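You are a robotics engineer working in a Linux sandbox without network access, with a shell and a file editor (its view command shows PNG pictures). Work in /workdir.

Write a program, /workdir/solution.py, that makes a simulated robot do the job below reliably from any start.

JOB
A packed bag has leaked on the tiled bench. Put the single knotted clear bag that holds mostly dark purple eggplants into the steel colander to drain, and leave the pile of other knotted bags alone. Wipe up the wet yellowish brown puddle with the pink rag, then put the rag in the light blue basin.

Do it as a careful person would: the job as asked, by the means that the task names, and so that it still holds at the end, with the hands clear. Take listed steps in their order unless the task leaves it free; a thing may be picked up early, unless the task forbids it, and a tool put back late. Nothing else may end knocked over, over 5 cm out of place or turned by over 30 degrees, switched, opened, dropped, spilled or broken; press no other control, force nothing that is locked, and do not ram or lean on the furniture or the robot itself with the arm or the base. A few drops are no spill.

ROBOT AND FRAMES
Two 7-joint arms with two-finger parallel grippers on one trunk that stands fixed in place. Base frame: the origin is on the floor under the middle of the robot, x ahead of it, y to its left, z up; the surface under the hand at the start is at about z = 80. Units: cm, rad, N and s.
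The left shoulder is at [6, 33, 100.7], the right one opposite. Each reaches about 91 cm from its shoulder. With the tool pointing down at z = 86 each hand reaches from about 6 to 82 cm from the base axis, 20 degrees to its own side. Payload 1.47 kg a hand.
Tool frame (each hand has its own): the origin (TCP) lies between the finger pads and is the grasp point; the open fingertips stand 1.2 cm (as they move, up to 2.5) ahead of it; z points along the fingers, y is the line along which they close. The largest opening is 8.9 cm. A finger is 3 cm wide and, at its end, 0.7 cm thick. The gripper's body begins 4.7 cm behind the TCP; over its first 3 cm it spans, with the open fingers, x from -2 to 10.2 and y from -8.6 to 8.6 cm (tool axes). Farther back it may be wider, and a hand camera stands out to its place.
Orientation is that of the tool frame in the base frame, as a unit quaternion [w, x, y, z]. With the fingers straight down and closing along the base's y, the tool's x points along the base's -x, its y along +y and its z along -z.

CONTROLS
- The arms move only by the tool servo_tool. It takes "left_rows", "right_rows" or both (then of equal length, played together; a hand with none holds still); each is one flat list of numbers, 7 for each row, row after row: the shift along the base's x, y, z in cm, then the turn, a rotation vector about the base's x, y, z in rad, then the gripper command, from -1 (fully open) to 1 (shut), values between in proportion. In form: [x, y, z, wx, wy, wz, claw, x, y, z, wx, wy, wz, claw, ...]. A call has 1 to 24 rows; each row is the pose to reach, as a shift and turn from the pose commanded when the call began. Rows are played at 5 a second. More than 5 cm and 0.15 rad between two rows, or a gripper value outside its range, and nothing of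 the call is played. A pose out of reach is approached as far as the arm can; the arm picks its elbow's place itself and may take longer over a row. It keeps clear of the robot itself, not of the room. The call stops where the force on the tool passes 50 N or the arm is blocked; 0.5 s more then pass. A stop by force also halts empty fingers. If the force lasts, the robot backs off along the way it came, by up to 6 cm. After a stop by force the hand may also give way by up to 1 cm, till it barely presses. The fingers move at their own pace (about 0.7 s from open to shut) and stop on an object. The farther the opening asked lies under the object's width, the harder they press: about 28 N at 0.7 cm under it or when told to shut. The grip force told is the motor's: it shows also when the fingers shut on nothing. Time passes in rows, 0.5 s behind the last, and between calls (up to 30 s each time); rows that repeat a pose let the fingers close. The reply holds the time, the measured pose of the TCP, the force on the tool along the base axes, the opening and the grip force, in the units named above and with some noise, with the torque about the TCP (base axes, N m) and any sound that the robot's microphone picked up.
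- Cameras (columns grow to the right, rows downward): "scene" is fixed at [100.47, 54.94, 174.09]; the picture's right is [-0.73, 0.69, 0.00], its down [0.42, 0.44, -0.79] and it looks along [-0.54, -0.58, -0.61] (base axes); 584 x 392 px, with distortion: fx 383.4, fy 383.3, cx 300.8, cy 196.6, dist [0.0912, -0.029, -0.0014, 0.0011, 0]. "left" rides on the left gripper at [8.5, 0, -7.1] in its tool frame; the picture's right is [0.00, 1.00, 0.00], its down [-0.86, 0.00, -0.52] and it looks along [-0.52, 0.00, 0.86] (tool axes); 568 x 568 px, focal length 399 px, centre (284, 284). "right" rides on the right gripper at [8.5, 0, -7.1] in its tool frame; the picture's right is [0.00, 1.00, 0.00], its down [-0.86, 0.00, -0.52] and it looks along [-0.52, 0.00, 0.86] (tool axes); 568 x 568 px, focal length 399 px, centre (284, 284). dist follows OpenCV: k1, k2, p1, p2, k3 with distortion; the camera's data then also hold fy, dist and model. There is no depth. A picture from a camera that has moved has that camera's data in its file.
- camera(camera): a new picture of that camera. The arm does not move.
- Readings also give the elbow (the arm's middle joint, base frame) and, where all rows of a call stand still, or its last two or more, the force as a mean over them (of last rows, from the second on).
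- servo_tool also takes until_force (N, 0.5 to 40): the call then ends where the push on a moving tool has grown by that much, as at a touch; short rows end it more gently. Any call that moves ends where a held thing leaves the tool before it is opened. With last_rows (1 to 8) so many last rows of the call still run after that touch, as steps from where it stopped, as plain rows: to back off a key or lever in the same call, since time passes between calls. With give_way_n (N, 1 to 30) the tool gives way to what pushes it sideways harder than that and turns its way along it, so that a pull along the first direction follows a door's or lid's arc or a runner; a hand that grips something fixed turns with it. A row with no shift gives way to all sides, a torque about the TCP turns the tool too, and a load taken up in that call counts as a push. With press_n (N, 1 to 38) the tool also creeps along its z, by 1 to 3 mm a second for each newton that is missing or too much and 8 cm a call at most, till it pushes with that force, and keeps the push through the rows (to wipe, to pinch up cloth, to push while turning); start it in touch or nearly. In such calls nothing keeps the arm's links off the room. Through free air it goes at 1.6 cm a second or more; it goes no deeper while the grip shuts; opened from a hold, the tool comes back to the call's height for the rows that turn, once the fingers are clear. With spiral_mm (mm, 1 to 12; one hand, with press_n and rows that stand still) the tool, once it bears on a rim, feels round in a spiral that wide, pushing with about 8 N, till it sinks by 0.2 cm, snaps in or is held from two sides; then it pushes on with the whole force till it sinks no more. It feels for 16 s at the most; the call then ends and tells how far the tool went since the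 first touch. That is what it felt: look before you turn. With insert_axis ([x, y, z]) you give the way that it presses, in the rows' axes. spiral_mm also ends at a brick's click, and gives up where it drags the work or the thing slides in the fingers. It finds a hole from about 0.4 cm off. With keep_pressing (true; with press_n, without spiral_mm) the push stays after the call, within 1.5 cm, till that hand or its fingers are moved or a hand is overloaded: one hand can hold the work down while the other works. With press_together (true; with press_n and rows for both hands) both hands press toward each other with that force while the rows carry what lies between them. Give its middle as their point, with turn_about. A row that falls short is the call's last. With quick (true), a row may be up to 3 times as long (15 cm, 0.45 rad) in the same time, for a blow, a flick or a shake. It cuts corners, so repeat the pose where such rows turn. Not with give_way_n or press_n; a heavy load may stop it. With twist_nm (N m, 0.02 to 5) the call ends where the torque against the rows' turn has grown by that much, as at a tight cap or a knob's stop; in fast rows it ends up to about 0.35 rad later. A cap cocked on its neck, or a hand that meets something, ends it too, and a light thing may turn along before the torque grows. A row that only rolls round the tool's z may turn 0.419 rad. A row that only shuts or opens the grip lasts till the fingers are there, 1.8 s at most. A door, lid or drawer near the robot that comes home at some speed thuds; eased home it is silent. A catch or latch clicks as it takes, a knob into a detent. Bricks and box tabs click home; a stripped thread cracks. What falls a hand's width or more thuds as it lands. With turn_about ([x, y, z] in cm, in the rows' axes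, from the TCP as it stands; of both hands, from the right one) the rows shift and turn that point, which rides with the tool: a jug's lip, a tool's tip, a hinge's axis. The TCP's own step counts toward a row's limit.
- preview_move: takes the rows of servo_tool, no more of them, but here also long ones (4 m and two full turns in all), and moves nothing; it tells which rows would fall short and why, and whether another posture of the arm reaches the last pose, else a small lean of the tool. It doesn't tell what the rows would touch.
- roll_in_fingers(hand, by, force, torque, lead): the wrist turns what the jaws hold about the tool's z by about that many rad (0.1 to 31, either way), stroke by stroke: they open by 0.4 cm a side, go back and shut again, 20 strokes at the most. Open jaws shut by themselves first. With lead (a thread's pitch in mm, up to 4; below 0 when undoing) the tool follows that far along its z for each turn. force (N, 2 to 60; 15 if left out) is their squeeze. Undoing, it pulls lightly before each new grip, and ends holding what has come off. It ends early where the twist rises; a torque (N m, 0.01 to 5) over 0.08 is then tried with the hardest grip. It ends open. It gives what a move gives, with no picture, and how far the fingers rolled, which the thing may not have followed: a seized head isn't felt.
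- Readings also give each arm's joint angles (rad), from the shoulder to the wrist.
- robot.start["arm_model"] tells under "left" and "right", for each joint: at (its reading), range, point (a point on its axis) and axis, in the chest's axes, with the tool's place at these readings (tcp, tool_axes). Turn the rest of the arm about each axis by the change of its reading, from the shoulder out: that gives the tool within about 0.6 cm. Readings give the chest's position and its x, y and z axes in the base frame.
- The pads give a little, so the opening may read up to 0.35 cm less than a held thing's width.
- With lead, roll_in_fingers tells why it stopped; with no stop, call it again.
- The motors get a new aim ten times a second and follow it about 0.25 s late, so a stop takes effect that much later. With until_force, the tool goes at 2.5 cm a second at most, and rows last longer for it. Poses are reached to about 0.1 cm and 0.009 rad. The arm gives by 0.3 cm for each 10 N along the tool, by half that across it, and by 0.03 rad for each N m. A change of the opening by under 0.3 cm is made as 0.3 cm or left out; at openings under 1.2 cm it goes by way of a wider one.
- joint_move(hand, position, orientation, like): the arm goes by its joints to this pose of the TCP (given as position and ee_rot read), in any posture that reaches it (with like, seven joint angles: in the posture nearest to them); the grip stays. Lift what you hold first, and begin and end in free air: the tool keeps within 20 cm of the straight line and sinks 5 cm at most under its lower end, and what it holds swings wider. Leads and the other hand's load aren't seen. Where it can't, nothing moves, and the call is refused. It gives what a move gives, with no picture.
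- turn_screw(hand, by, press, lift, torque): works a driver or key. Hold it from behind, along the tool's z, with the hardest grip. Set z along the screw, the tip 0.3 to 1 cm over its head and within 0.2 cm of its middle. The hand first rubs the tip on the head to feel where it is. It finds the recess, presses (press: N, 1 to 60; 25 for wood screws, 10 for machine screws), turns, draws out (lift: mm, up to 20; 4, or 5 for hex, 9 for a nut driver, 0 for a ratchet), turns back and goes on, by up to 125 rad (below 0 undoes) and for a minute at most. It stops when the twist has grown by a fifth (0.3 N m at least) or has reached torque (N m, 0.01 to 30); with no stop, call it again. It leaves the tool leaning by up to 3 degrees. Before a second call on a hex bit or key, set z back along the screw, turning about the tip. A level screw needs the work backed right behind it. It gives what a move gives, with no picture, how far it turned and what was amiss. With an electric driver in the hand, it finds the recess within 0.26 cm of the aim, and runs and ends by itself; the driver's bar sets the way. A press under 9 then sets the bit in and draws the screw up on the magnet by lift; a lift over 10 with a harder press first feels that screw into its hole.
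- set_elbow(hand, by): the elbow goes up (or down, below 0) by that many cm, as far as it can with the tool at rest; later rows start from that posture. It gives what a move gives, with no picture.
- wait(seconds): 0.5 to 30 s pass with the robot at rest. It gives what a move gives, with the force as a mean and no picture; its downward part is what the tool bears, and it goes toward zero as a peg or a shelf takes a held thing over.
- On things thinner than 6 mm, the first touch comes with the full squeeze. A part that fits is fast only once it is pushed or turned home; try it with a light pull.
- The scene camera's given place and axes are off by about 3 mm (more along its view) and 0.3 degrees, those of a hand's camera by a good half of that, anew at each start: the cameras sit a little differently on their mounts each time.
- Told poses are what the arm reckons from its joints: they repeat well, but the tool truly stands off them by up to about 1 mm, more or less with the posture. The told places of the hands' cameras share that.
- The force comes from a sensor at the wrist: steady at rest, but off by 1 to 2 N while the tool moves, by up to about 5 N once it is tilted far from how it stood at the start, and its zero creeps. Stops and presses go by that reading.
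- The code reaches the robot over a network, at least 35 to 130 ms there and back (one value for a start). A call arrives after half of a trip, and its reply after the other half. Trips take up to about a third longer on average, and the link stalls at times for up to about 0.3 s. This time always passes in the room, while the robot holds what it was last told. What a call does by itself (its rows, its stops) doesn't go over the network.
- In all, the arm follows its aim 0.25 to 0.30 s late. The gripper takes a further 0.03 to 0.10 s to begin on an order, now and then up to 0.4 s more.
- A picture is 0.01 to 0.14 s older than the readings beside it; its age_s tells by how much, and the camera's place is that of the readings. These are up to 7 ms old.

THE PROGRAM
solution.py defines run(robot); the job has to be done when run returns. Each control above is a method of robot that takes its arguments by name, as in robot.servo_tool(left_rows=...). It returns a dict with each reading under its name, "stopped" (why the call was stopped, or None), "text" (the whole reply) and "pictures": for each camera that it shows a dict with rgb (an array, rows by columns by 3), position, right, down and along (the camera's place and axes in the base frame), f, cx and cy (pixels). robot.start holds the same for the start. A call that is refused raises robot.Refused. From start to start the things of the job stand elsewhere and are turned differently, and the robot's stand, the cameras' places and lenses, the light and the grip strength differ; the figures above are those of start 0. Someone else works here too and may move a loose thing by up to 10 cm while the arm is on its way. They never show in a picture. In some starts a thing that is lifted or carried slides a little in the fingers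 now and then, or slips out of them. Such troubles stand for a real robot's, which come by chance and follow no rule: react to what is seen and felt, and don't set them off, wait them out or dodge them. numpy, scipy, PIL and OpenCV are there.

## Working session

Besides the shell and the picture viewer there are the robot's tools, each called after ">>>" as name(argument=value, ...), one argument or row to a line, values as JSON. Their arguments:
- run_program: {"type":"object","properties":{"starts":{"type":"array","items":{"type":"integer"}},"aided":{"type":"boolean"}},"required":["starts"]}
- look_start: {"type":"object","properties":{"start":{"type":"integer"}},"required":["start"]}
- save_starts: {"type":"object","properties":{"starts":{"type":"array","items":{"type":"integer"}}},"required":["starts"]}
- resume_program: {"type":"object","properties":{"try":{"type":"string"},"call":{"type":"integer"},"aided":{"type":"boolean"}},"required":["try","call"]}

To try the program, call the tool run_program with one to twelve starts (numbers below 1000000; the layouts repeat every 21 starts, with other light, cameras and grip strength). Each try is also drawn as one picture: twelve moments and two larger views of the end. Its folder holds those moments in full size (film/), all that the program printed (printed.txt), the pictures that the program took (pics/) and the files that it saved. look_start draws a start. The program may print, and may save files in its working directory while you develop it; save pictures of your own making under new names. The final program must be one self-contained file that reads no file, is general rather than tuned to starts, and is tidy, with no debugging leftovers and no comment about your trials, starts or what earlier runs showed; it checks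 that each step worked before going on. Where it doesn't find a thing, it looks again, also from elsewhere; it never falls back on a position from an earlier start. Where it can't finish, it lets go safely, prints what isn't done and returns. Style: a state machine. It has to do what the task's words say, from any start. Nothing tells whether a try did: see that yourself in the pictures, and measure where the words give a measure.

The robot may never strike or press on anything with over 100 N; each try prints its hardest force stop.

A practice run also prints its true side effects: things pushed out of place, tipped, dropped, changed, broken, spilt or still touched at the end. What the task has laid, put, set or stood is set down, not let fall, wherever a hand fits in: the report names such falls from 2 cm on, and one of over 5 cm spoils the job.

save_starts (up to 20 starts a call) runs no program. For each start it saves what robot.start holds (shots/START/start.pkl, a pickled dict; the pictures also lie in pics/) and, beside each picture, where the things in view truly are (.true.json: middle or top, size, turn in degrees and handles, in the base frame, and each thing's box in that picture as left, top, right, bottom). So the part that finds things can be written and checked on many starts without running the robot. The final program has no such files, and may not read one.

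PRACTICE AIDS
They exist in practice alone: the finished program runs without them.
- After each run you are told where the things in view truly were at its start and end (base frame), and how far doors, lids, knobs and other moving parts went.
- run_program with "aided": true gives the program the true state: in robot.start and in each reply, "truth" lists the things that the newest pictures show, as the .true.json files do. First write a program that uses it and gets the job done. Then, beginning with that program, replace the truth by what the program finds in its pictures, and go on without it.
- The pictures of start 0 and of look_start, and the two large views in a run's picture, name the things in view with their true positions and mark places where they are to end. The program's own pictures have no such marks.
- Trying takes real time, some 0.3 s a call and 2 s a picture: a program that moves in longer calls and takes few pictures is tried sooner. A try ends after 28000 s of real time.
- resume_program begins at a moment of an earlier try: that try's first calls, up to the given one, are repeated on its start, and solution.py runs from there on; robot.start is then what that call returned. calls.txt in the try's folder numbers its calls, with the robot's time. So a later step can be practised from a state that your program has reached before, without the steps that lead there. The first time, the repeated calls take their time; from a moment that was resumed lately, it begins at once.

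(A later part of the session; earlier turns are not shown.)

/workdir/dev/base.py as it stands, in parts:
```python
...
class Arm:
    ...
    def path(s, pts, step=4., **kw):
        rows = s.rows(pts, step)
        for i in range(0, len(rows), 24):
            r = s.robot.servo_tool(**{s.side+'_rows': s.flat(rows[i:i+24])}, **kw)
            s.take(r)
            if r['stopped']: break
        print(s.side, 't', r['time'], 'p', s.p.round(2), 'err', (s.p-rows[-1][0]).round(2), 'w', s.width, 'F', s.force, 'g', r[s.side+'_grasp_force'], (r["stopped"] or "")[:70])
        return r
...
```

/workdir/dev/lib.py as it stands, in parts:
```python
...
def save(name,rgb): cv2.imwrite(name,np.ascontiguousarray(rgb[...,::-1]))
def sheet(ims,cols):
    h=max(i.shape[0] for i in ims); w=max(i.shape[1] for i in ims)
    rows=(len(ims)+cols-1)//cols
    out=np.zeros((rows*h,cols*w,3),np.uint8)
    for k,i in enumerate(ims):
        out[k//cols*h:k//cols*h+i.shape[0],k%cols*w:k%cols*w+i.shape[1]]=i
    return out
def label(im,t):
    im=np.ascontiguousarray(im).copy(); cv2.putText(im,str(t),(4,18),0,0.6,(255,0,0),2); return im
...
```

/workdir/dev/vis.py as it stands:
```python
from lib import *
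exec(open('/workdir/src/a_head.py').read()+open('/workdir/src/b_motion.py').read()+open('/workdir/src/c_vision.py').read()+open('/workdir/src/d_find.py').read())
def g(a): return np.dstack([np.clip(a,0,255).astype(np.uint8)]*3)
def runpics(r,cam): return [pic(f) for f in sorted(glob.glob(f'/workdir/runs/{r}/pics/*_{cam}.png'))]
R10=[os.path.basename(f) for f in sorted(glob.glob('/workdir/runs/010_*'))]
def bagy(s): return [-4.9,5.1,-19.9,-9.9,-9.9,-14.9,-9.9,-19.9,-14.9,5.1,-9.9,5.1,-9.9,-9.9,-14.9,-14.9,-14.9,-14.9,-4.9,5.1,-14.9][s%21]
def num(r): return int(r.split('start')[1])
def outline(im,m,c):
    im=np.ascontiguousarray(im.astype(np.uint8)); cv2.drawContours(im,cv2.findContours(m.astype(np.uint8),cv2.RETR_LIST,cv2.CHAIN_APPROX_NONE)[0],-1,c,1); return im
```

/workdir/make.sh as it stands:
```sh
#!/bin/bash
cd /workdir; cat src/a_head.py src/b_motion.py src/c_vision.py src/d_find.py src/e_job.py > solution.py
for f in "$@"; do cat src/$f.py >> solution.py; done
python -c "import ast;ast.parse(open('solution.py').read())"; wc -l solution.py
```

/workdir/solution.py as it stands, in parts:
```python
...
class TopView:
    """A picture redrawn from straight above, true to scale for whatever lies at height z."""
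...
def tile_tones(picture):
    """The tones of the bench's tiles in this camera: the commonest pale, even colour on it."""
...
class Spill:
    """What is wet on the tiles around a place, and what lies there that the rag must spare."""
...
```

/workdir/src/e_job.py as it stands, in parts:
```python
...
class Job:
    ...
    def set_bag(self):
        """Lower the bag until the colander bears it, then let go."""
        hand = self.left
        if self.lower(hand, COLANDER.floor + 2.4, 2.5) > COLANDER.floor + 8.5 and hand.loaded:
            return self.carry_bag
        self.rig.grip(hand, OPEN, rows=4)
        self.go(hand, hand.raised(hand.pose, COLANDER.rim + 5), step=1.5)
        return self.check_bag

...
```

```bash
cd /workdir && sed -i 's/> COLANDER.floor + 8.5 and hand.loaded/> COLANDER.floor + 8 and hand.loaded/' src/e_job.py && ./make.sh && cp solution.py dev/solution_v3.py && md5sum solution.py; cat > dev/endcheck.py <<'EOF'
# endcheck.py NNN : final look at the bench, the colander and the basin of every try in a batch
import sys
from vis import *
ims=[]
for d in sorted(glob.glob(f'/workdir/runs/{sys.argv[1]}_start*')):
    r=os.path.basename(d); P=runpics(r,'left'); R=runpics(r,'right'); t=tile_tones(P[0]); m=np.array([41,bagy(num(r))-16.1])
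    watch=[p for p in P if abs(p['position'][1]-m[1]-26)<3 and abs(p['position'][2]-113)<1.2 and p['along'][1]<-0.4]
    areas=[round(float(Spill(p,t,m).area),1) for p in watch]
    print(r,len(P),areas)
    v=TopView(watch[-1],80,m+[-1,1],14,0.12)
    top=np.clip((v.rgb-np.median(v.rgb,(0,1)))*2+150,0,255).astype(np.uint8)
    col=[p for p in P if np.array_equal(p['position'],watch[0]['position'])]
    k=[i for i,p in enumerate(P) if p is watch[0]][0]
    rs=lambda a: cv2.resize(a,(234,234),interpolation=cv2.INTER_AREA)
    ims+=[label(rs(P[k-1]['rgb']),num(r)),rs(top),rs(R[-1]['rgb'])]
save('/workdir/pics/end.png',sheet(ims,6))
EOF
```

```text
951 solution.py
7cd1d0191f9022adc70b9b7ddd262f4d  solution.py
```

>>> run_program(
  starts=[1010,20017,303,45013,777011,5010,999991,434,63015,226,8417,125],
  aided=false,
)

```text
start 1010: the program ran to its end; ended at 212 s after 96 calls; force stops 0; side effects: none; picture: runs/018_start1010/film.png
truly, at the start (base frame, cm): knotted bag middle [37.8, -19.9, 83.4], turned -89.0 degrees; colander middle [37.9, 5.6, 86.2], turned 117.0 degrees; pink rag middle [86.5, -62.9, 80.9], its own corners [[79.8, -59.3, 80.1], [80.3, -68.7, 80.1], [94.8, -65.4, 80.1], [93.6, -56.1, 80.1]], 46% lying open; small basin middle [33.7, -68.1, 86.0], turned 45.0 degrees; knotted bag middle [32.2, -27.0, 83.9], turned -82.0 degrees
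truly, at the end (base frame, cm): knotted bag middle [37.8, 5.5, 84.6]; colander middle [37.9, 5.6, 86.2], turned 117.0 degrees; pink rag middle [33.7, -67.6, 82.6], its own corners [[28.4, -66.1, 82.2], [31.8, -67.9, 80.6], [35.8, -69.1, 80.6], [35.2, -68.7, 80.6]], 16% lying open; small basin middle [33.7, -68.1, 86.0], turned 45.0 degrees; dotted cloth middle [32.5, -69.8, 79.6], its own corners [[18.7, -72.8, 69.6], [32.3, -47.0, 80.1], [54.9, -69.1, 80.1], [31.0, -91.5, 80.1]], 79% lying open
The job is done.

start 20017: the program ran to its end; ended at 211 s after 93 calls; force stops 0; side effects: none; picture: runs/018_start20017/film.png
truly, at the start (base frame, cm): knotted bag middle [37.8, -9.9, 83.4], turned -89.0 degrees; colander middle [45.0, 32.9, 86.2], turned -150.0 degrees; pink rag middle [86.5, -52.9, 80.9], its own corners [[79.8, -49.4, 80.1], [80.3, -58.7, 80.1], [94.8, -55.4, 80.1], [93.6, -46.1, 80.1]], 46% lying open; small basin middle [54.6, -43.9, 86.0], turned 88.0 degrees; knotted bag middle [32.2, -17.0, 83.9], turned -82.0 degrees
truly, at the end (base frame, cm): knotted bag middle [46.8, 33.0, 84.6]; colander middle [45.0, 32.9, 86.2], turned -150.0 degrees; pink rag middle [55.7, -43.9, 83.0], its own corners [[50.1, -47.0, 81.9], [51.8, -46.1, 80.8], [59.4, -41.3, 82.0], [55.1, -40.5, 80.8]], 23% lying open; small basin middle [54.6, -43.9, 86.0], turned 88.0 degrees; dotted cloth middle [54.6, -46.0, 80.5], its own corners [[39.3, -58.8, 80.1], [39.9, -30.5, 80.1], [70.6, -30.0, 80.1], [69.6, -62.0, 80.1]], 86% lying open
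The job is done.

start 303: the program ran to its end; ended at 225 s after 99 calls; force stops 0; side effects: none; picture: runs/018_start303/film.png
truly, at the start (base frame, cm): knotted bag middle [37.8, 5.1, 83.4], turned -89.0 degrees; colander middle [42.8, 46.9, 86.2], turned -90.0 degrees; pink rag middle [86.5, -37.9, 80.9], its own corners [[79.8, -34.4, 80.1], [80.3, -43.7, 80.1], [94.8, -40.4, 80.1], [93.6, -31.1, 80.1]], 46% lying open; small basin middle [39.6, -43.9, 86.0], turned 113.0 degrees; knotted bag middle [32.2, -2.0, 83.9], turned -82.0 degrees
truly, at the end (base frame, cm): knotted bag middle [42.7, 47.5, 84.6]; colander middle [42.8, 46.9, 86.2], turned -90.0 degrees; pink rag middle [40.4, -43.9, 82.5], its own corners [[34.7, -45.6, 81.8], [36.1, -46.4, 81.1], [42.9, -42.6, 80.9], [42.5, -41.6, 80.9]], 19% lying open; small basin middle [39.6, -43.9, 86.0], turned 113.0 degrees; dotted cloth middle [40.5, -45.8, 80.5], its own corners [[31.7, -63.7, 80.1], [20.0, -36.8, 79.0], [48.5, -24.7, 80.1], [60.8, -54.5, 80.1]], 87% lying open
The job is done.

start 45013: the program ran to its end; ended at 221 s after 98 calls; force stops 0; side effects: none; picture: runs/018_start45013/film.png
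truly, at the start (base frame, cm): knotted bag middle [37.8, -9.9, 83.4], turned -89.0 degrees; colander middle [37.1, 25.3, 86.2], turned 93.0 degrees; pink rag middle [86.5, -52.9, 80.9], its own corners [[79.8, -49.3, 80.1], [80.3, -58.7, 80.1], [94.8, -55.4, 80.1], [93.6, -46.1, 80.1]], 46% lying open; small basin middle [41.9, -56.1, 86.0], turned 89.0 degrees; knotted bag middle [32.2, -17.0, 83.9], turned -82.0 degrees; dotted cloth middle [41.9, -58.2, 80.5], its own corners [[26.8, -71.2, 80.1], [26.4, -41.7, 80.1], [57.7, -42.0, 80.1], [57.2, -74.2, 80.1]], 87% lying open
truly, at the end (base frame, cm): knotted bag middle [37.3, 25.9, 84.6]; colander middle [37.1, 25.3, 86.2], turned 93.0 degrees; pink rag middle [42.3, -55.5, 82.6], its own corners [[36.6, -57.5, 81.9], [38.3, -56.9, 80.9], [44.6, -56.6, 80.5], [44.4, -53.9, 80.8]], 18% lying open; small basin middle [41.9, -56.1, 86.0], turned 89.0 degrees; dotted cloth middle [41.9, -58.2, 80.5], its own corners [[26.8, -71.2, 80.1], [26.4, -41.7, 80.1], [57.7, -42.0, 80.1], [57.2, -74.2, 80.1]], 87% lying open
The job is done.

start 777011: the program ran to its end; ended at 222 s after 97 calls; force stops 0; side effects: none; picture: runs/018_start777011/film.png
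truly, at the start (base frame, cm): knotted bag middle [37.8, 5.1, 83.4], turned -89.0 degrees; colander middle [42.1, 42.1, 86.2], turned 82.0 degrees; pink rag middle [86.5, -37.9, 80.9], its own corners [[79.8, -34.4, 80.1], [80.3, -43.7, 80.1], [94.8, -40.4, 80.1], [93.6, -31.1, 80.1]], 46% lying open; small basin middle [37.2, -38.3, 86.0], turned 165.0 degrees; knotted bag middle [32.2, -2.0, 83.9], turned -82.0 degrees; dotted cloth middle [39.2, -38.8, 80.5], its own corners [[47.9, -56.8, 80.1], [20.2, -49.8, 78.4], [27.5, -19.5, 80.1], [58.3, -28.2, 80.1]], 84% lying open
truly, at the end (base frame, cm): knotted bag middle [41.9, 42.2, 84.6]; colander middle [42.1, 42.1, 86.2], turned 82.0 degrees; pink rag middle [38.0, -37.1, 82.7], its own corners [[32.8, -39.9, 81.3], [35.2, -41.2, 80.8], [39.9, -36.1, 80.8], [37.2, -33.9, 81.2]], 20% lying open; small basin middle [37.2, -38.3, 86.0], turned 165.0 degrees; dotted cloth middle [39.2, -38.8, 80.5], its own corners [[47.9, -56.8, 80.1], [20.2, -49.8, 78.4], [27.4, -19.5, 80.1], [58.4, -28.2, 80.1]], 84% lying open
The job is done.

start 5010: the program ran to its end; ended at 227 s after 97 calls; force stops 0; side effects: none; picture: runs/018_start5010/film.png
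truly, at the start (base frame, cm): knotted bag middle [37.8, -9.9, 83.4], turned -89.0 degrees; colander middle [40.9, 19.2, 86.2], turned -137.0 degrees; pink rag middle [86.5, -52.9, 80.9], its own corners [[79.8, -49.4, 80.1], [80.3, -58.7, 80.1], [94.8, -55.4, 80.1], [93.6, -46.1, 80.1]], 46% lying open; small basin middle [44.4, -59.1, 86.0], turned -171.0 degrees; knotted bag middle [32.2, -17.0, 83.9], turned -82.0 degrees; dotted cloth middle [46.4, -58.7, 80.5], its own corners [[61.7, -71.5, 80.1], [32.9, -76.8, 80.1], [27.8, -45.9, 80.1], [59.6, -41.1, 80.1]], 86% lying open
truly, at the end (base frame, cm): knotted bag middle [40.8, 19.5, 84.6]; colander middle [40.9, 19.2, 86.2], turned -137.0 degrees; pink rag middle [44.6, -58.5, 82.5], its own corners [[38.7, -60.2, 82.1], [41.0, -60.2, 80.9], [48.6, -58.0, 81.2], [45.0, -58.6, 80.5]], 19% lying open; small basin middle [44.4, -59.1, 86.0], turned -171.0 degrees; dotted cloth middle [46.4, -58.7, 80.5], its own corners [[61.7, -71.5, 80.1], [32.9, -76.8, 80.1], [27.8, -45.9, 80.1], [59.6, -41.1, 80.1]], 86% lying open
The job is done.

start 999991: the program ran to its end; ended at 215 s after 96 calls; force stops 0; side effects: none; picture: runs/018_start999991/film.png
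truly, at the start (base frame, cm): knotted bag middle [37.8, -9.9, 83.4], turned -89.0 degrees; colander middle [40.8, 33.4, 86.2], turned -148.0 degrees; pink rag middle [86.5, -52.9, 80.9], its own corners [[79.8, -49.4, 80.1], [80.3, -58.7, 80.1], [94.8, -55.4, 80.1], [93.6, -46.1, 80.1]], 46% lying open; small basin middle [46.0, -55.1, 86.0], turned -139.0 degrees; knotted bag middle [32.2, -17.0, 83.9], turned -82.0 degrees; dotted cloth middle [47.5, -53.7, 80.5], its own corners [[67.3, -56.4, 80.1], [45.7, -76.2, 80.1], [24.9, -52.8, 80.1], [49.2, -31.8, 80.1]], 86% lying open
truly, at the end (base frame, cm): knotted bag middle [40.9, 33.7, 84.6]; colander middle [40.8, 33.4, 86.2], turned -148.0 degrees; pink rag middle [46.4, -55.3, 82.5], its own corners [[40.5, -55.6, 82.2], [43.0, -56.4, 80.5], [49.7, -54.1, 80.9], [47.6, -54.5, 80.9]], 19% lying open; small basin middle [46.0, -55.1, 86.0], turned -139.0 degrees; dotted cloth middle [47.8, -53.4, 80.3], its own corners [[67.3, -56.4, 80.1], [45.7, -76.2, 80.1], [24.8, -52.9, 80.1], [51.3, -30.5, 80.1]], 91% lying open
The job is done.

start 434: the program ran to its end; ended at 220 s after 98 calls; force stops 0; side effects: none; picture: runs/018_start434/film.png
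truly, at the start (base frame, cm): knotted bag middle [37.8, -14.9, 83.4], turned -89.0 degrees; colander middle [38.7, 27.1, 86.2], turned 176.0 degrees; pink rag middle [86.5, -57.9, 80.9], its own corners [[79.8, -54.4, 80.1], [80.3, -63.7, 80.1], [94.8, -60.4, 80.1], [93.6, -51.1, 80.1]], 46% lying open; small basin middle [31.3, -64.6, 86.0], turned -17.0 degrees; knotted bag middle [32.2, -22.0, 83.9], turned -82.0 degrees
truly, at the end (base frame, cm): knotted bag middle [38.6, 27.5, 84.6]; colander middle [38.7, 27.1, 86.2], turned 176.0 degrees; pink rag middle [31.6, -65.0, 82.6], its own corners [[25.8, -63.9, 82.0], [28.5, -63.4, 80.5], [35.2, -65.5, 81.0], [31.1, -62.8, 80.5]], 18% lying open; small basin middle [31.3, -64.6, 86.0], turned -17.0 degrees; dotted cloth middle [29.6, -63.6, 78.8], its own corners [[19.9, -46.7, 77.0], [49.0, -53.3, 80.1], [40.3, -83.7, 80.1], [11.0, -70.2, 75.6]], 76% lying open
The job is done.

start 63015: the program ran to its end; ended at 221 s after 98 calls; force stops 0; side effects: none; picture: runs/018_start63015/film.png
truly, at the start (base frame, cm): knotted bag middle [37.8, -14.9, 83.4], turned -89.0 degrees; colander middle [49.3, 26.5, 86.2], turned -4.0 degrees; pink rag middle [86.5, -57.9, 80.9], its own corners [[79.8, -54.3, 80.1], [80.3, -63.7, 80.1], [94.8, -60.4, 80.1], [93.6, -51.1, 80.1]], 46% lying open; small basin middle [40.6, -59.4, 86.0], turned 141.0 degrees; knotted bag middle [32.2, -22.0, 83.9], turned -82.0 degrees; dotted cloth middle [42.3, -60.6, 80.5], its own corners [[43.2, -80.5, 80.1], [19.8, -62.9, 79.5], [39.1, -38.2, 80.1], [64.1, -58.4, 80.1]], 86% lying open
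truly, at the end (base frame, cm): knotted bag middle [49.3, 26.2, 84.6]; colander middle [49.3, 26.5, 86.2], turned -4.0 degrees; pink rag middle [40.8, -59.6, 82.4], its own corners [[35.4, -59.8, 81.7], [39.8, -62.9, 80.9], [44.8, -59.0, 81.1], [42.2, -59.2, 80.8]], 21% lying open; small basin middle [40.6, -59.4, 86.0], turned 141.0 degrees; dotted cloth middle [42.3, -60.6, 80.5], its own corners [[43.2, -80.5, 80.1], [19.8, -62.9, 79.5], [39.0, -38.3, 80.1], [64.1, -58.4, 80.1]], 86% lying open
truly, parts that move: zero screw turns from -150 (shut) to 150 (open) degrees: 0 at the start, 0 to 0 on the way, 0 at the end
The job is done.

start 226: the program ran to its end; ended at 218 s after 96 calls; force stops 0; side effects: none; picture: runs/018_start226/film.png
truly, at the start (base frame, cm): knotted bag middle [37.8, -14.9, 83.4], turned -89.0 degrees; colander middle [40.9, 13.7, 86.2], turned 143.0 degrees; pink rag middle [86.5, -57.9, 80.9], its own corners [[79.8, -54.4, 80.1], [80.3, -63.7, 80.1], [94.8, -60.4, 80.1], [93.6, -51.1, 80.1]], 46% lying open; small basin middle [40.6, -58.5, 86.0], turned -144.0 degrees; knotted bag middle [32.2, -22.0, 83.9], turned -82.0 degrees
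truly, at the end (base frame, cm): knotted bag middle [40.9, 14.4, 84.6]; colander middle [40.9, 13.7, 86.2], turned 143.0 degrees; pink rag middle [40.8, -59.4, 82.8], its own corners [[36.7, -60.2, 81.6], [38.9, -61.3, 80.6], [40.7, -58.2, 80.5], [43.0, -58.8, 80.9]], 17% lying open; small basin middle [40.6, -58.5, 86.0], turned -144.0 degrees; dotted cloth middle [42.3, -57.2, 80.5], its own corners [[61.8, -61.4, 80.1], [38.6, -79.6, 80.1], [20.0, -54.5, 79.2], [45.7, -36.3, 80.1]], 86% lying open
The job is done.

start 8417: the program ran to its end; ended at 212 s after 96 calls; force stops 0; side effects: none; picture: runs/018_start8417/film.png
truly, at the start (base frame, cm): knotted bag middle [37.8, -14.9, 83.4], turned -89.0 degrees; colander middle [39.6, 22.4, 86.2], turned -166.0 degrees; pink rag middle [86.5, -57.9, 80.9], its own corners [[79.8, -54.3, 80.1], [80.3, -63.7, 80.1], [94.8, -60.4, 80.1], [93.6, -51.1, 80.1]], 46% lying open; small basin middle [41.2, -54.3, 86.0], turned 77.0 degrees; knotted bag middle [32.2, -22.0, 83.9], turned -82.0 degrees; dotted cloth middle [40.8, -56.4, 80.5], its own corners [[23.3, -65.9, 80.1], [29.0, -37.0, 80.1], [59.6, -43.8, 80.1], [52.4, -75.1, 80.1]], 86% lying open
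truly, at the end (base frame, cm): knotted bag middle [40.2, 22.5, 84.6]; colander middle [39.6, 22.5, 86.2], turned -166.0 degrees; pink rag middle [41.6, -54.0, 82.8], its own corners [[36.1, -56.8, 82.0], [38.6, -54.2, 80.6], [45.2, -52.5, 81.2], [41.2, -53.7, 80.6]], 20% lying open; small basin middle [41.2, -54.3, 86.0], turned 77.0 degrees; dotted cloth middle [40.8, -56.4, 80.5], its own corners [[23.3, -65.9, 80.1], [29.2, -37.0, 80.1], [59.6, -43.7, 80.1], [52.4, -75.1, 80.1]], 86% lying open
The job is done.

start 125: the program ran to its end; ended at 216 s after 96 calls; force stops 0; side effects: none; picture: runs/018_start125/film.png
truly, at the start (base frame, cm): knotted bag middle [37.8, -14.9, 83.4], turned -89.0 degrees; colander middle [48.6, 30.7, 86.2], turned 175.0 degrees; pink rag middle [86.5, -57.9, 80.9], its own corners [[79.8, -54.4, 80.1], [80.3, -63.7, 80.1], [94.8, -60.4, 80.1], [93.6, -51.1, 80.1]], 46% lying open; small basin middle [44.4, -55.5, 86.0], turned -8.0 degrees; dotted cloth middle [42.2, -55.3, 80.5], its own corners [[31.1, -38.7, 80.1], [60.6, -41.9, 80.1], [56.5, -73.0, 80.1], [24.5, -68.4, 80.1]], 87% lying open; knotted bag middle [32.2, -22.0, 83.9], turned -82.0 degrees
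truly, at the end (base frame, cm): knotted bag middle [48.5, 30.6, 84.6]; colander middle [48.6, 30.7, 86.2], turned 175.0 degrees; pink rag middle [44.3, -54.9, 82.8], its own corners [[39.2, -58.2, 82.3], [41.5, -56.4, 80.8], [46.1, -55.3, 80.6], [44.1, -54.2, 80.5]], 20% lying open; small basin middle [44.4, -55.5, 86.0], turned -8.0 degrees; dotted cloth middle [42.2, -55.3, 80.4], its own corners [[31.1, -38.7, 80.1], [60.5, -41.9, 80.1], [56.5, -73.0, 80.1], [24.5, -68.4, 80.1]], 87% lying open
truly, parts that move: zero screw turns from -150 (shut) to 150 (open) degrees: 0 at the start, 0 to 0 on the way, 0 at the end
The job is done.
```

```bash
cd /workdir; md5sum solution.py dev/solution_v3.py; wc -l solution.py; cat dev/endcheck.py; ls runs/018 | head -30
```

```text
7cd1d0191f9022adc70b9b7ddd262f4d  solution.py
7cd1d0191f9022adc70b9b7ddd262f4d  dev/solution_v3.py
951 solution.py
# endcheck.py NNN : final look at the bench, the colander and the basin of every try in a batch
import sys
from vis import *
ims=[]
for d in sorted(glob.glob(f'/workdir/runs/{sys.argv[1]}_start*')):
    r=os.path.basename(d); P=runpics(r,'left'); R=runpics(r,'right'); t=tile_tones(P[0]); m=np.array([41,bagy(num(r))-16.1])
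    watch=[p for p in P if abs(p['position'][1]-m[1]-26)<3 and abs(p['position'][2]-113)<1.2 and p['along'][1]<-0.4]
    areas=[round(float(Spill(p,t,m).area),1) for p in watch]
    print(r,len(P),areas)
    v=TopView(watch[-1],80,m+[-1,1],14,0.12)
    top=np.clip((v.rgb-np.median(v.rgb,(0,1)))*2+150,0,255).astype(np.uint8)
    col=[p for p in P if np.array_equal(p['position'],watch[0]['position'])]
    k=[i for i,p in enumerate(P) if p is watch[0]][0]
    rs=lambda a: cv2.resize(a,(234,234),interpolation=cv2.INTER_AREA)
    ims+=[label(rs(P[k-1]['rgb']),num(r)),rs(top),rs(R[-1]['rgb'])]
save('/workdir/pics/end.png',sheet(ims,6))ls: cannot access 'runs/018': No such file or directory
```

```bash
cd /workdir/dev; ls -d ../runs/018*; timeout 550 python endcheck.py 018
```

```text
../runs/018_start1010
../runs/018_start125
../runs/018_start20017
../runs/018_start226
../runs/018_start303
../runs/018_start434
../runs/018_start45013
../runs/018_start5010
../runs/018_start63015
../runs/018_start777011
../runs/018_start8417
../runs/018_start999991
018_start1010 11 [88.6, 0.1, 0.0, 0.0]
018_start125 11 [84.2, 0.0, 0.0, 0.0]
018_start20017 11 [62.0, 0.0, 0.0, 0.0]
018_start226 11 [82.8, 0.0, 0.0, 0.0]
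018_start303 11 [86.3, 11.4, 0.0, 0.0]
018_start434 11 [86.7, 38.2, 0.0, 0.0]
018_start45013 11 [86.0, 14.9, 0.0, 0.0]
018_start5010 11 [87.0, 0.9, 0.0, 0.0]
018_start63015 11 [88.0, 6.4, 0.0, 0.0]
018_start777011 11 [86.3, 8.8, 0.0, 0.0]
018_start8417 11 [81.1, 0.0, 0.0, 0.0]
018_start999991 11 [85.9, 6.8, 0.0, 0.0]
```

View /workdir/pics/end.png

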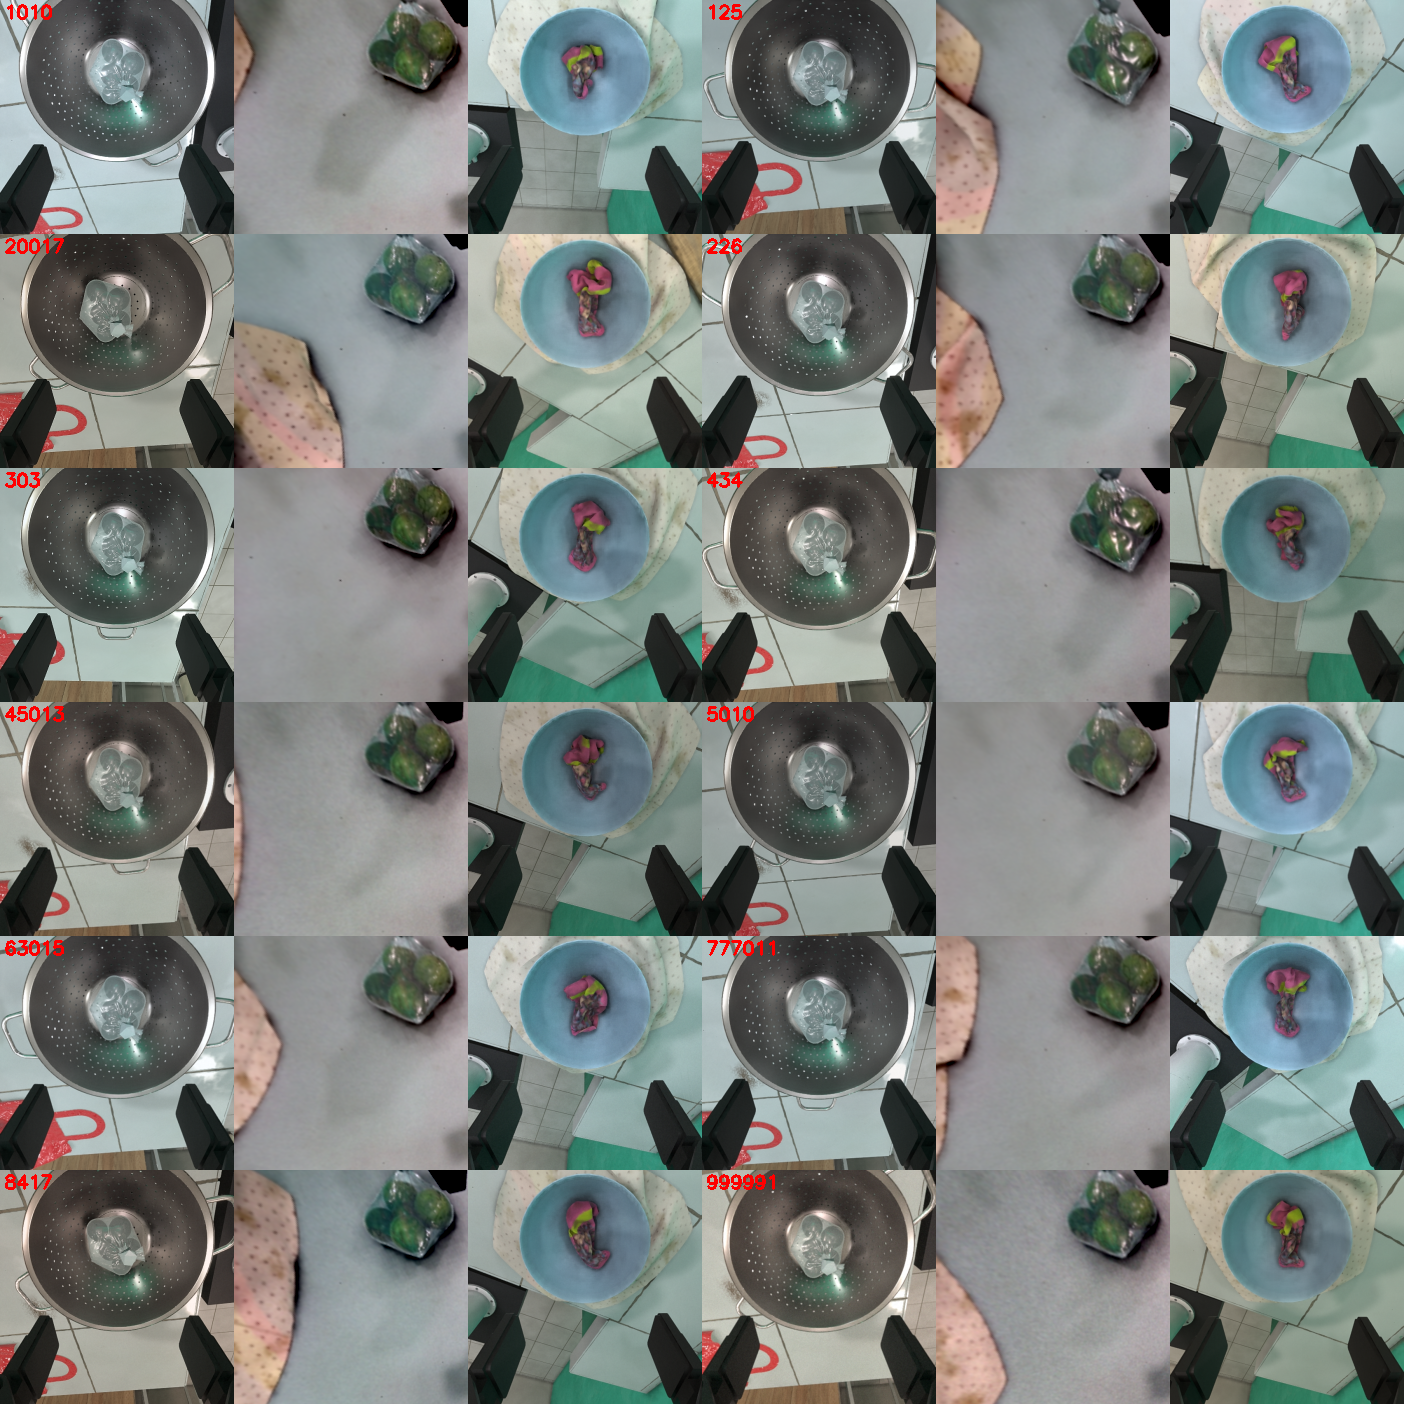

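```bash
cd /workdir/dev; ls ../runs/018_start1010 ../runs/018_start1010/pics ../runs/018_start1010/film | head -80; cat ../runs/018_start1010/printed.txt; cat > patch.py <<'E'
from vis import *
ims=[]
for r in ['018_start1010','018_start434','018_start63015']:
    P=runpics(r,'left'); m=np.array([41,bagy(num(r))-16.1])
    for p in P[-5:]:
        v=TopView(p,80,m+[-1,1],14,0.12)
        top=np.clip((v.rgb-np.median(v.rgb,(0,1)))*2+150,0,255).astype(np.uint8)
        ims.append(label(cv2.resize(top,(234,234)),str(num(r))+' '+str(np.round(p['position']).astype(int))))
save('/workdir/pics/patch.png',sheet(ims,5))
E
python patch.py
```

```text
../runs/018_start1010:
calls.txt
film
film.png
pics
printed.txt
solution.py

../runs/018_start1010/film:
00_0s.png
01_0s.png
02_25s.png
03_38s.png
04_48s.png
05_67s.png
06_89s.png
07_107s.png
08_128s.png
09_156s.png
10_188s.png
11_212s.png

../runs/018_start1010/pics:
000_left.json
000_left.png
000_right.json
000_right.png
000_scene.json
000_scene.png
001_scene.json
001_scene.png
002_scene.json
002_scene.png
003_scene.json
003_scene.png
005_left.json
005_left.png
008_scene.json
008_scene.png
009_left.json
009_left.png
011_left.json
011_left.png
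021_scene.json
021_scene.png
023_left.json
023_left.png
025_scene.json
025_scene.png
031_left.json
031_left.png
032_left.json
032_left.png
035_scene.json
035_scene.png
037_scene.json
037_scene.png
038_right.json
038_right.png
040_right.json
040_right.png
048_right.json
048_right.png
052_left.json
052_left.png
055_scene.json
055_scene.png
077_left.json
077_left.png
079_scene.json
079_scene.png
099_left.json
099_left.png
101_left.json
101_left.png
104_scene.json
104_scene.png
106_right.json
106_right.png
108_scene.json
The job is done.
```

View /workdir/pics/patch.png

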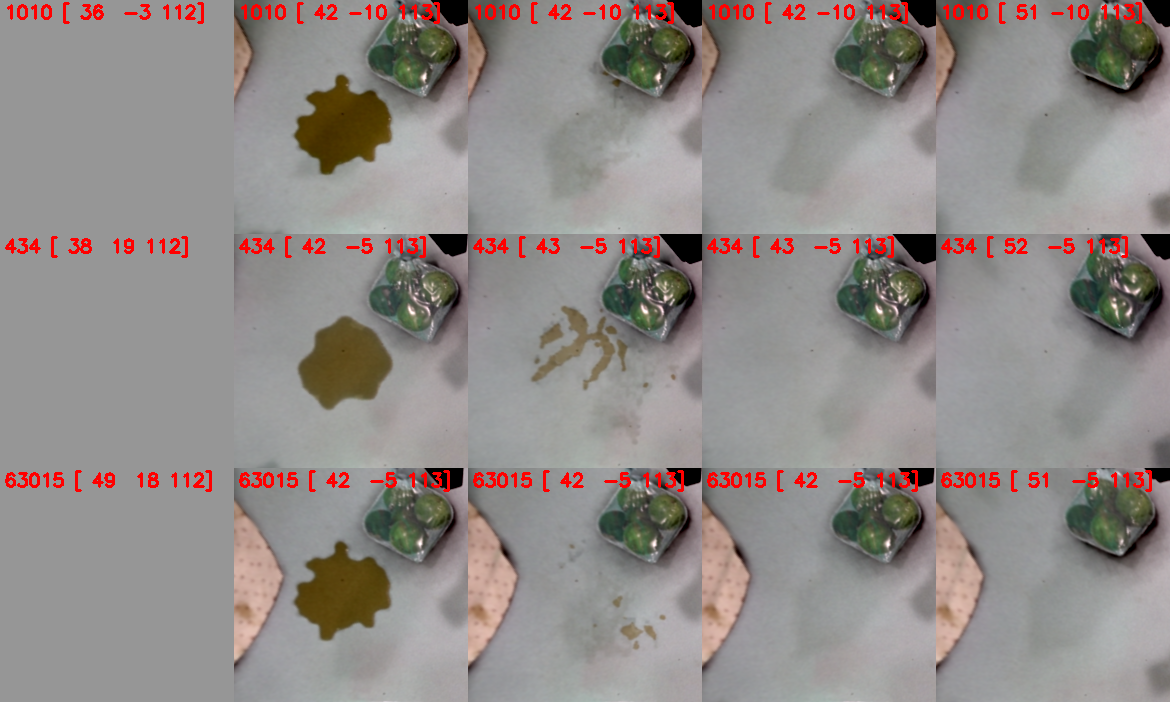

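```bash
cd /workdir/dev; cat > patch2.py <<'E'
from vis import *
ims=[]
for r in ['018_start1010','018_start434','018_start63015']:
    P=runpics(r,'scene'); m=np.array([41,bagy(num(r))-16.1])
    for p in [P[0]]+P[-3:]:
        v=TopView(p,80,m+[-1,1],14,0.12)
        top=np.clip((v.rgb-np.median(v.rgb,(0,1)))*2+150,0,255).astype(np.uint8)
        ims.append(label(cv2.resize(top,(234,234)),str(num(r))))
save('/workdir/pics/patch2.png',sheet(ims,4))
E
python patch2.py; tail -12 ../runs/018_start1010/calls.txt | cut -c1-140
```

```text
85 193.1 s servo_tool
86 193.5 s camera
87 195.5 s servo_tool
88 200.9 s servo_tool
89 202.1 s servo_tool
90 204.1 s servo_tool
91 206.9 s servo_tool
92 208.5 s servo_tool
93 209.9 s servo_tool
94 210.0 s camera
95 210.1 s camera
96 211.9 s servo_tool
```

View /workdir/pics/patch2.png

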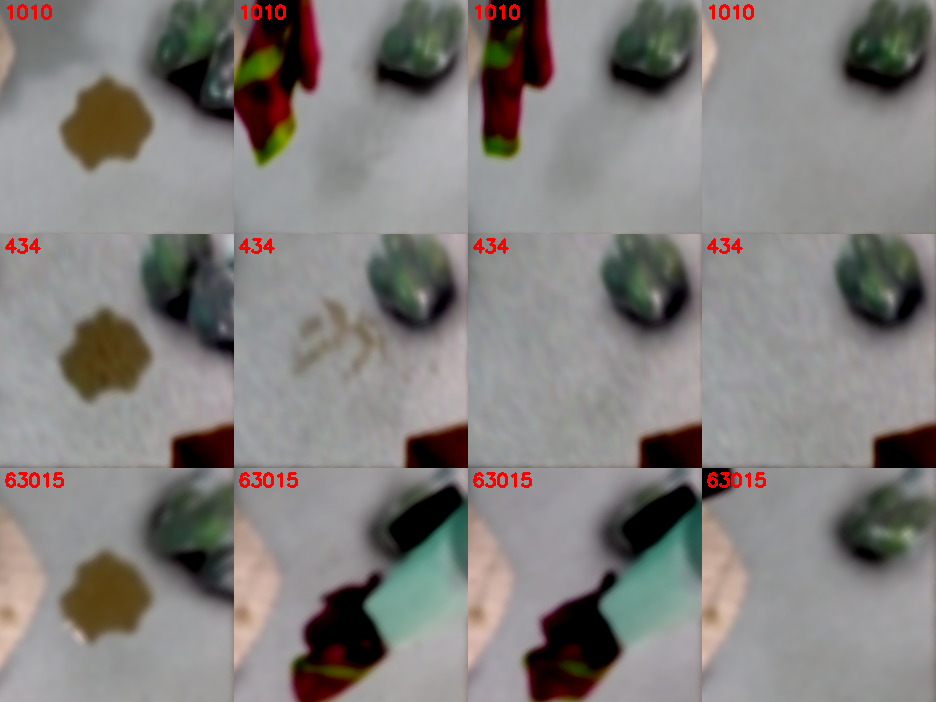

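View /workdir/runs/018_start1010/film.png

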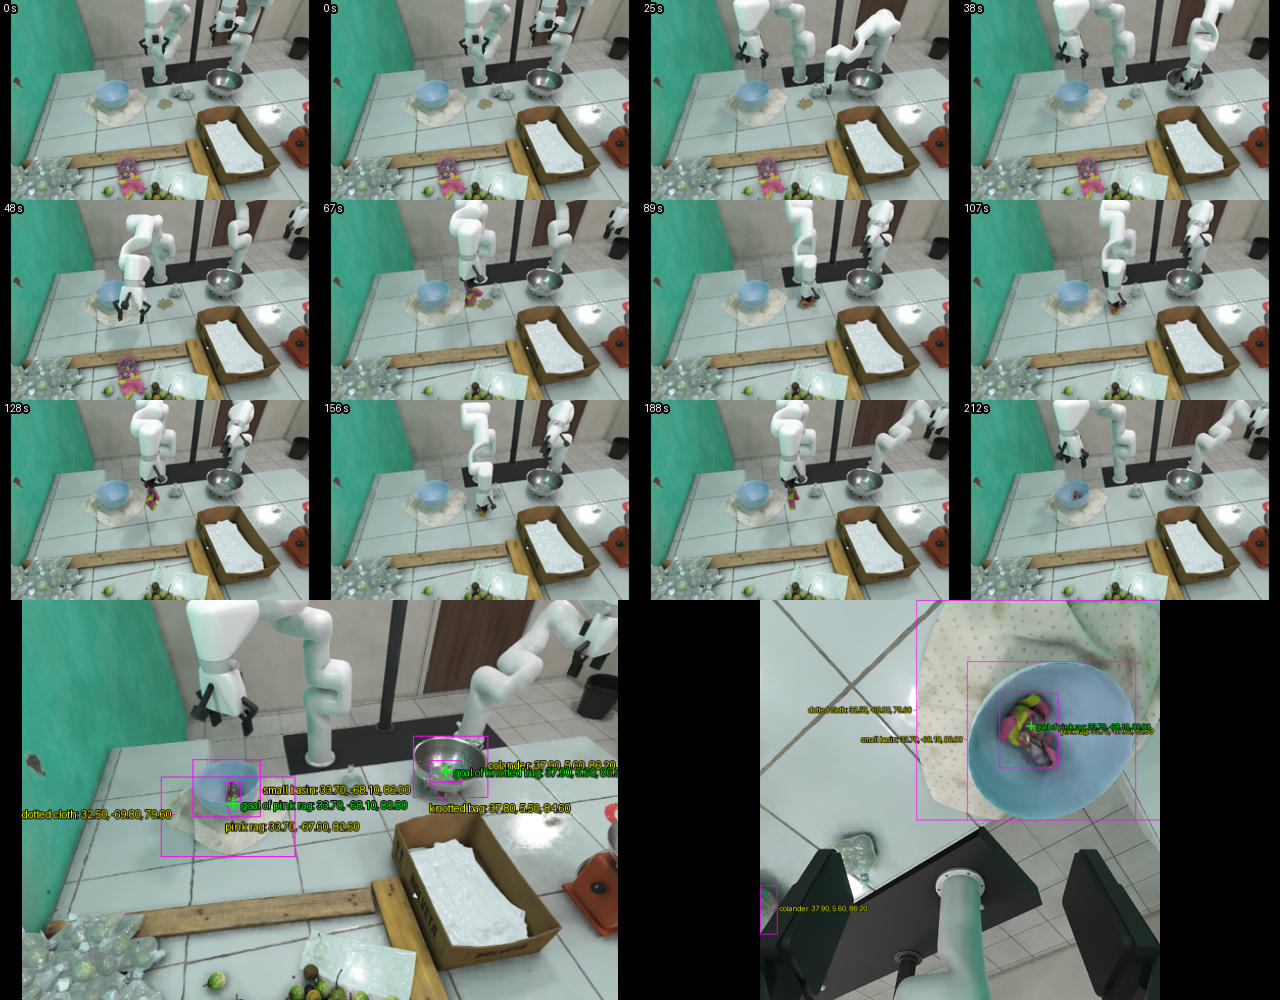

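```bash
cd /workdir; for s in 2100 4201 6303 8405 10506 12607 14708 16818 18919 420009; do echo -n "$s:$((s%21)):$(ls -d runs/*_start$s shots/$s start$s 2>/dev/null | wc -l) "; done; echo; grep -nE "open\(|pickle|truth|imwrite|import " solution.py
```

```text
2100:0:0 4201:1:0 6303:3:0 8405:5:0 10506:6:0 12607:7:0 14708:8:0 16818:18:0 18919:19:0 420009:9:0 
6:from collections import Counter
7:from contextlib import suppress
8:from dataclasses import dataclass
9:from functools import partial
10:from itertools import product
12:import cv2
13:import numpy as np
14:from scipy import ndimage, signal
15:from scipy.spatial import cKDTree
16:from scipy.spatial.distance import cdist
17:from scipy.spatial.transform import Rotation
```

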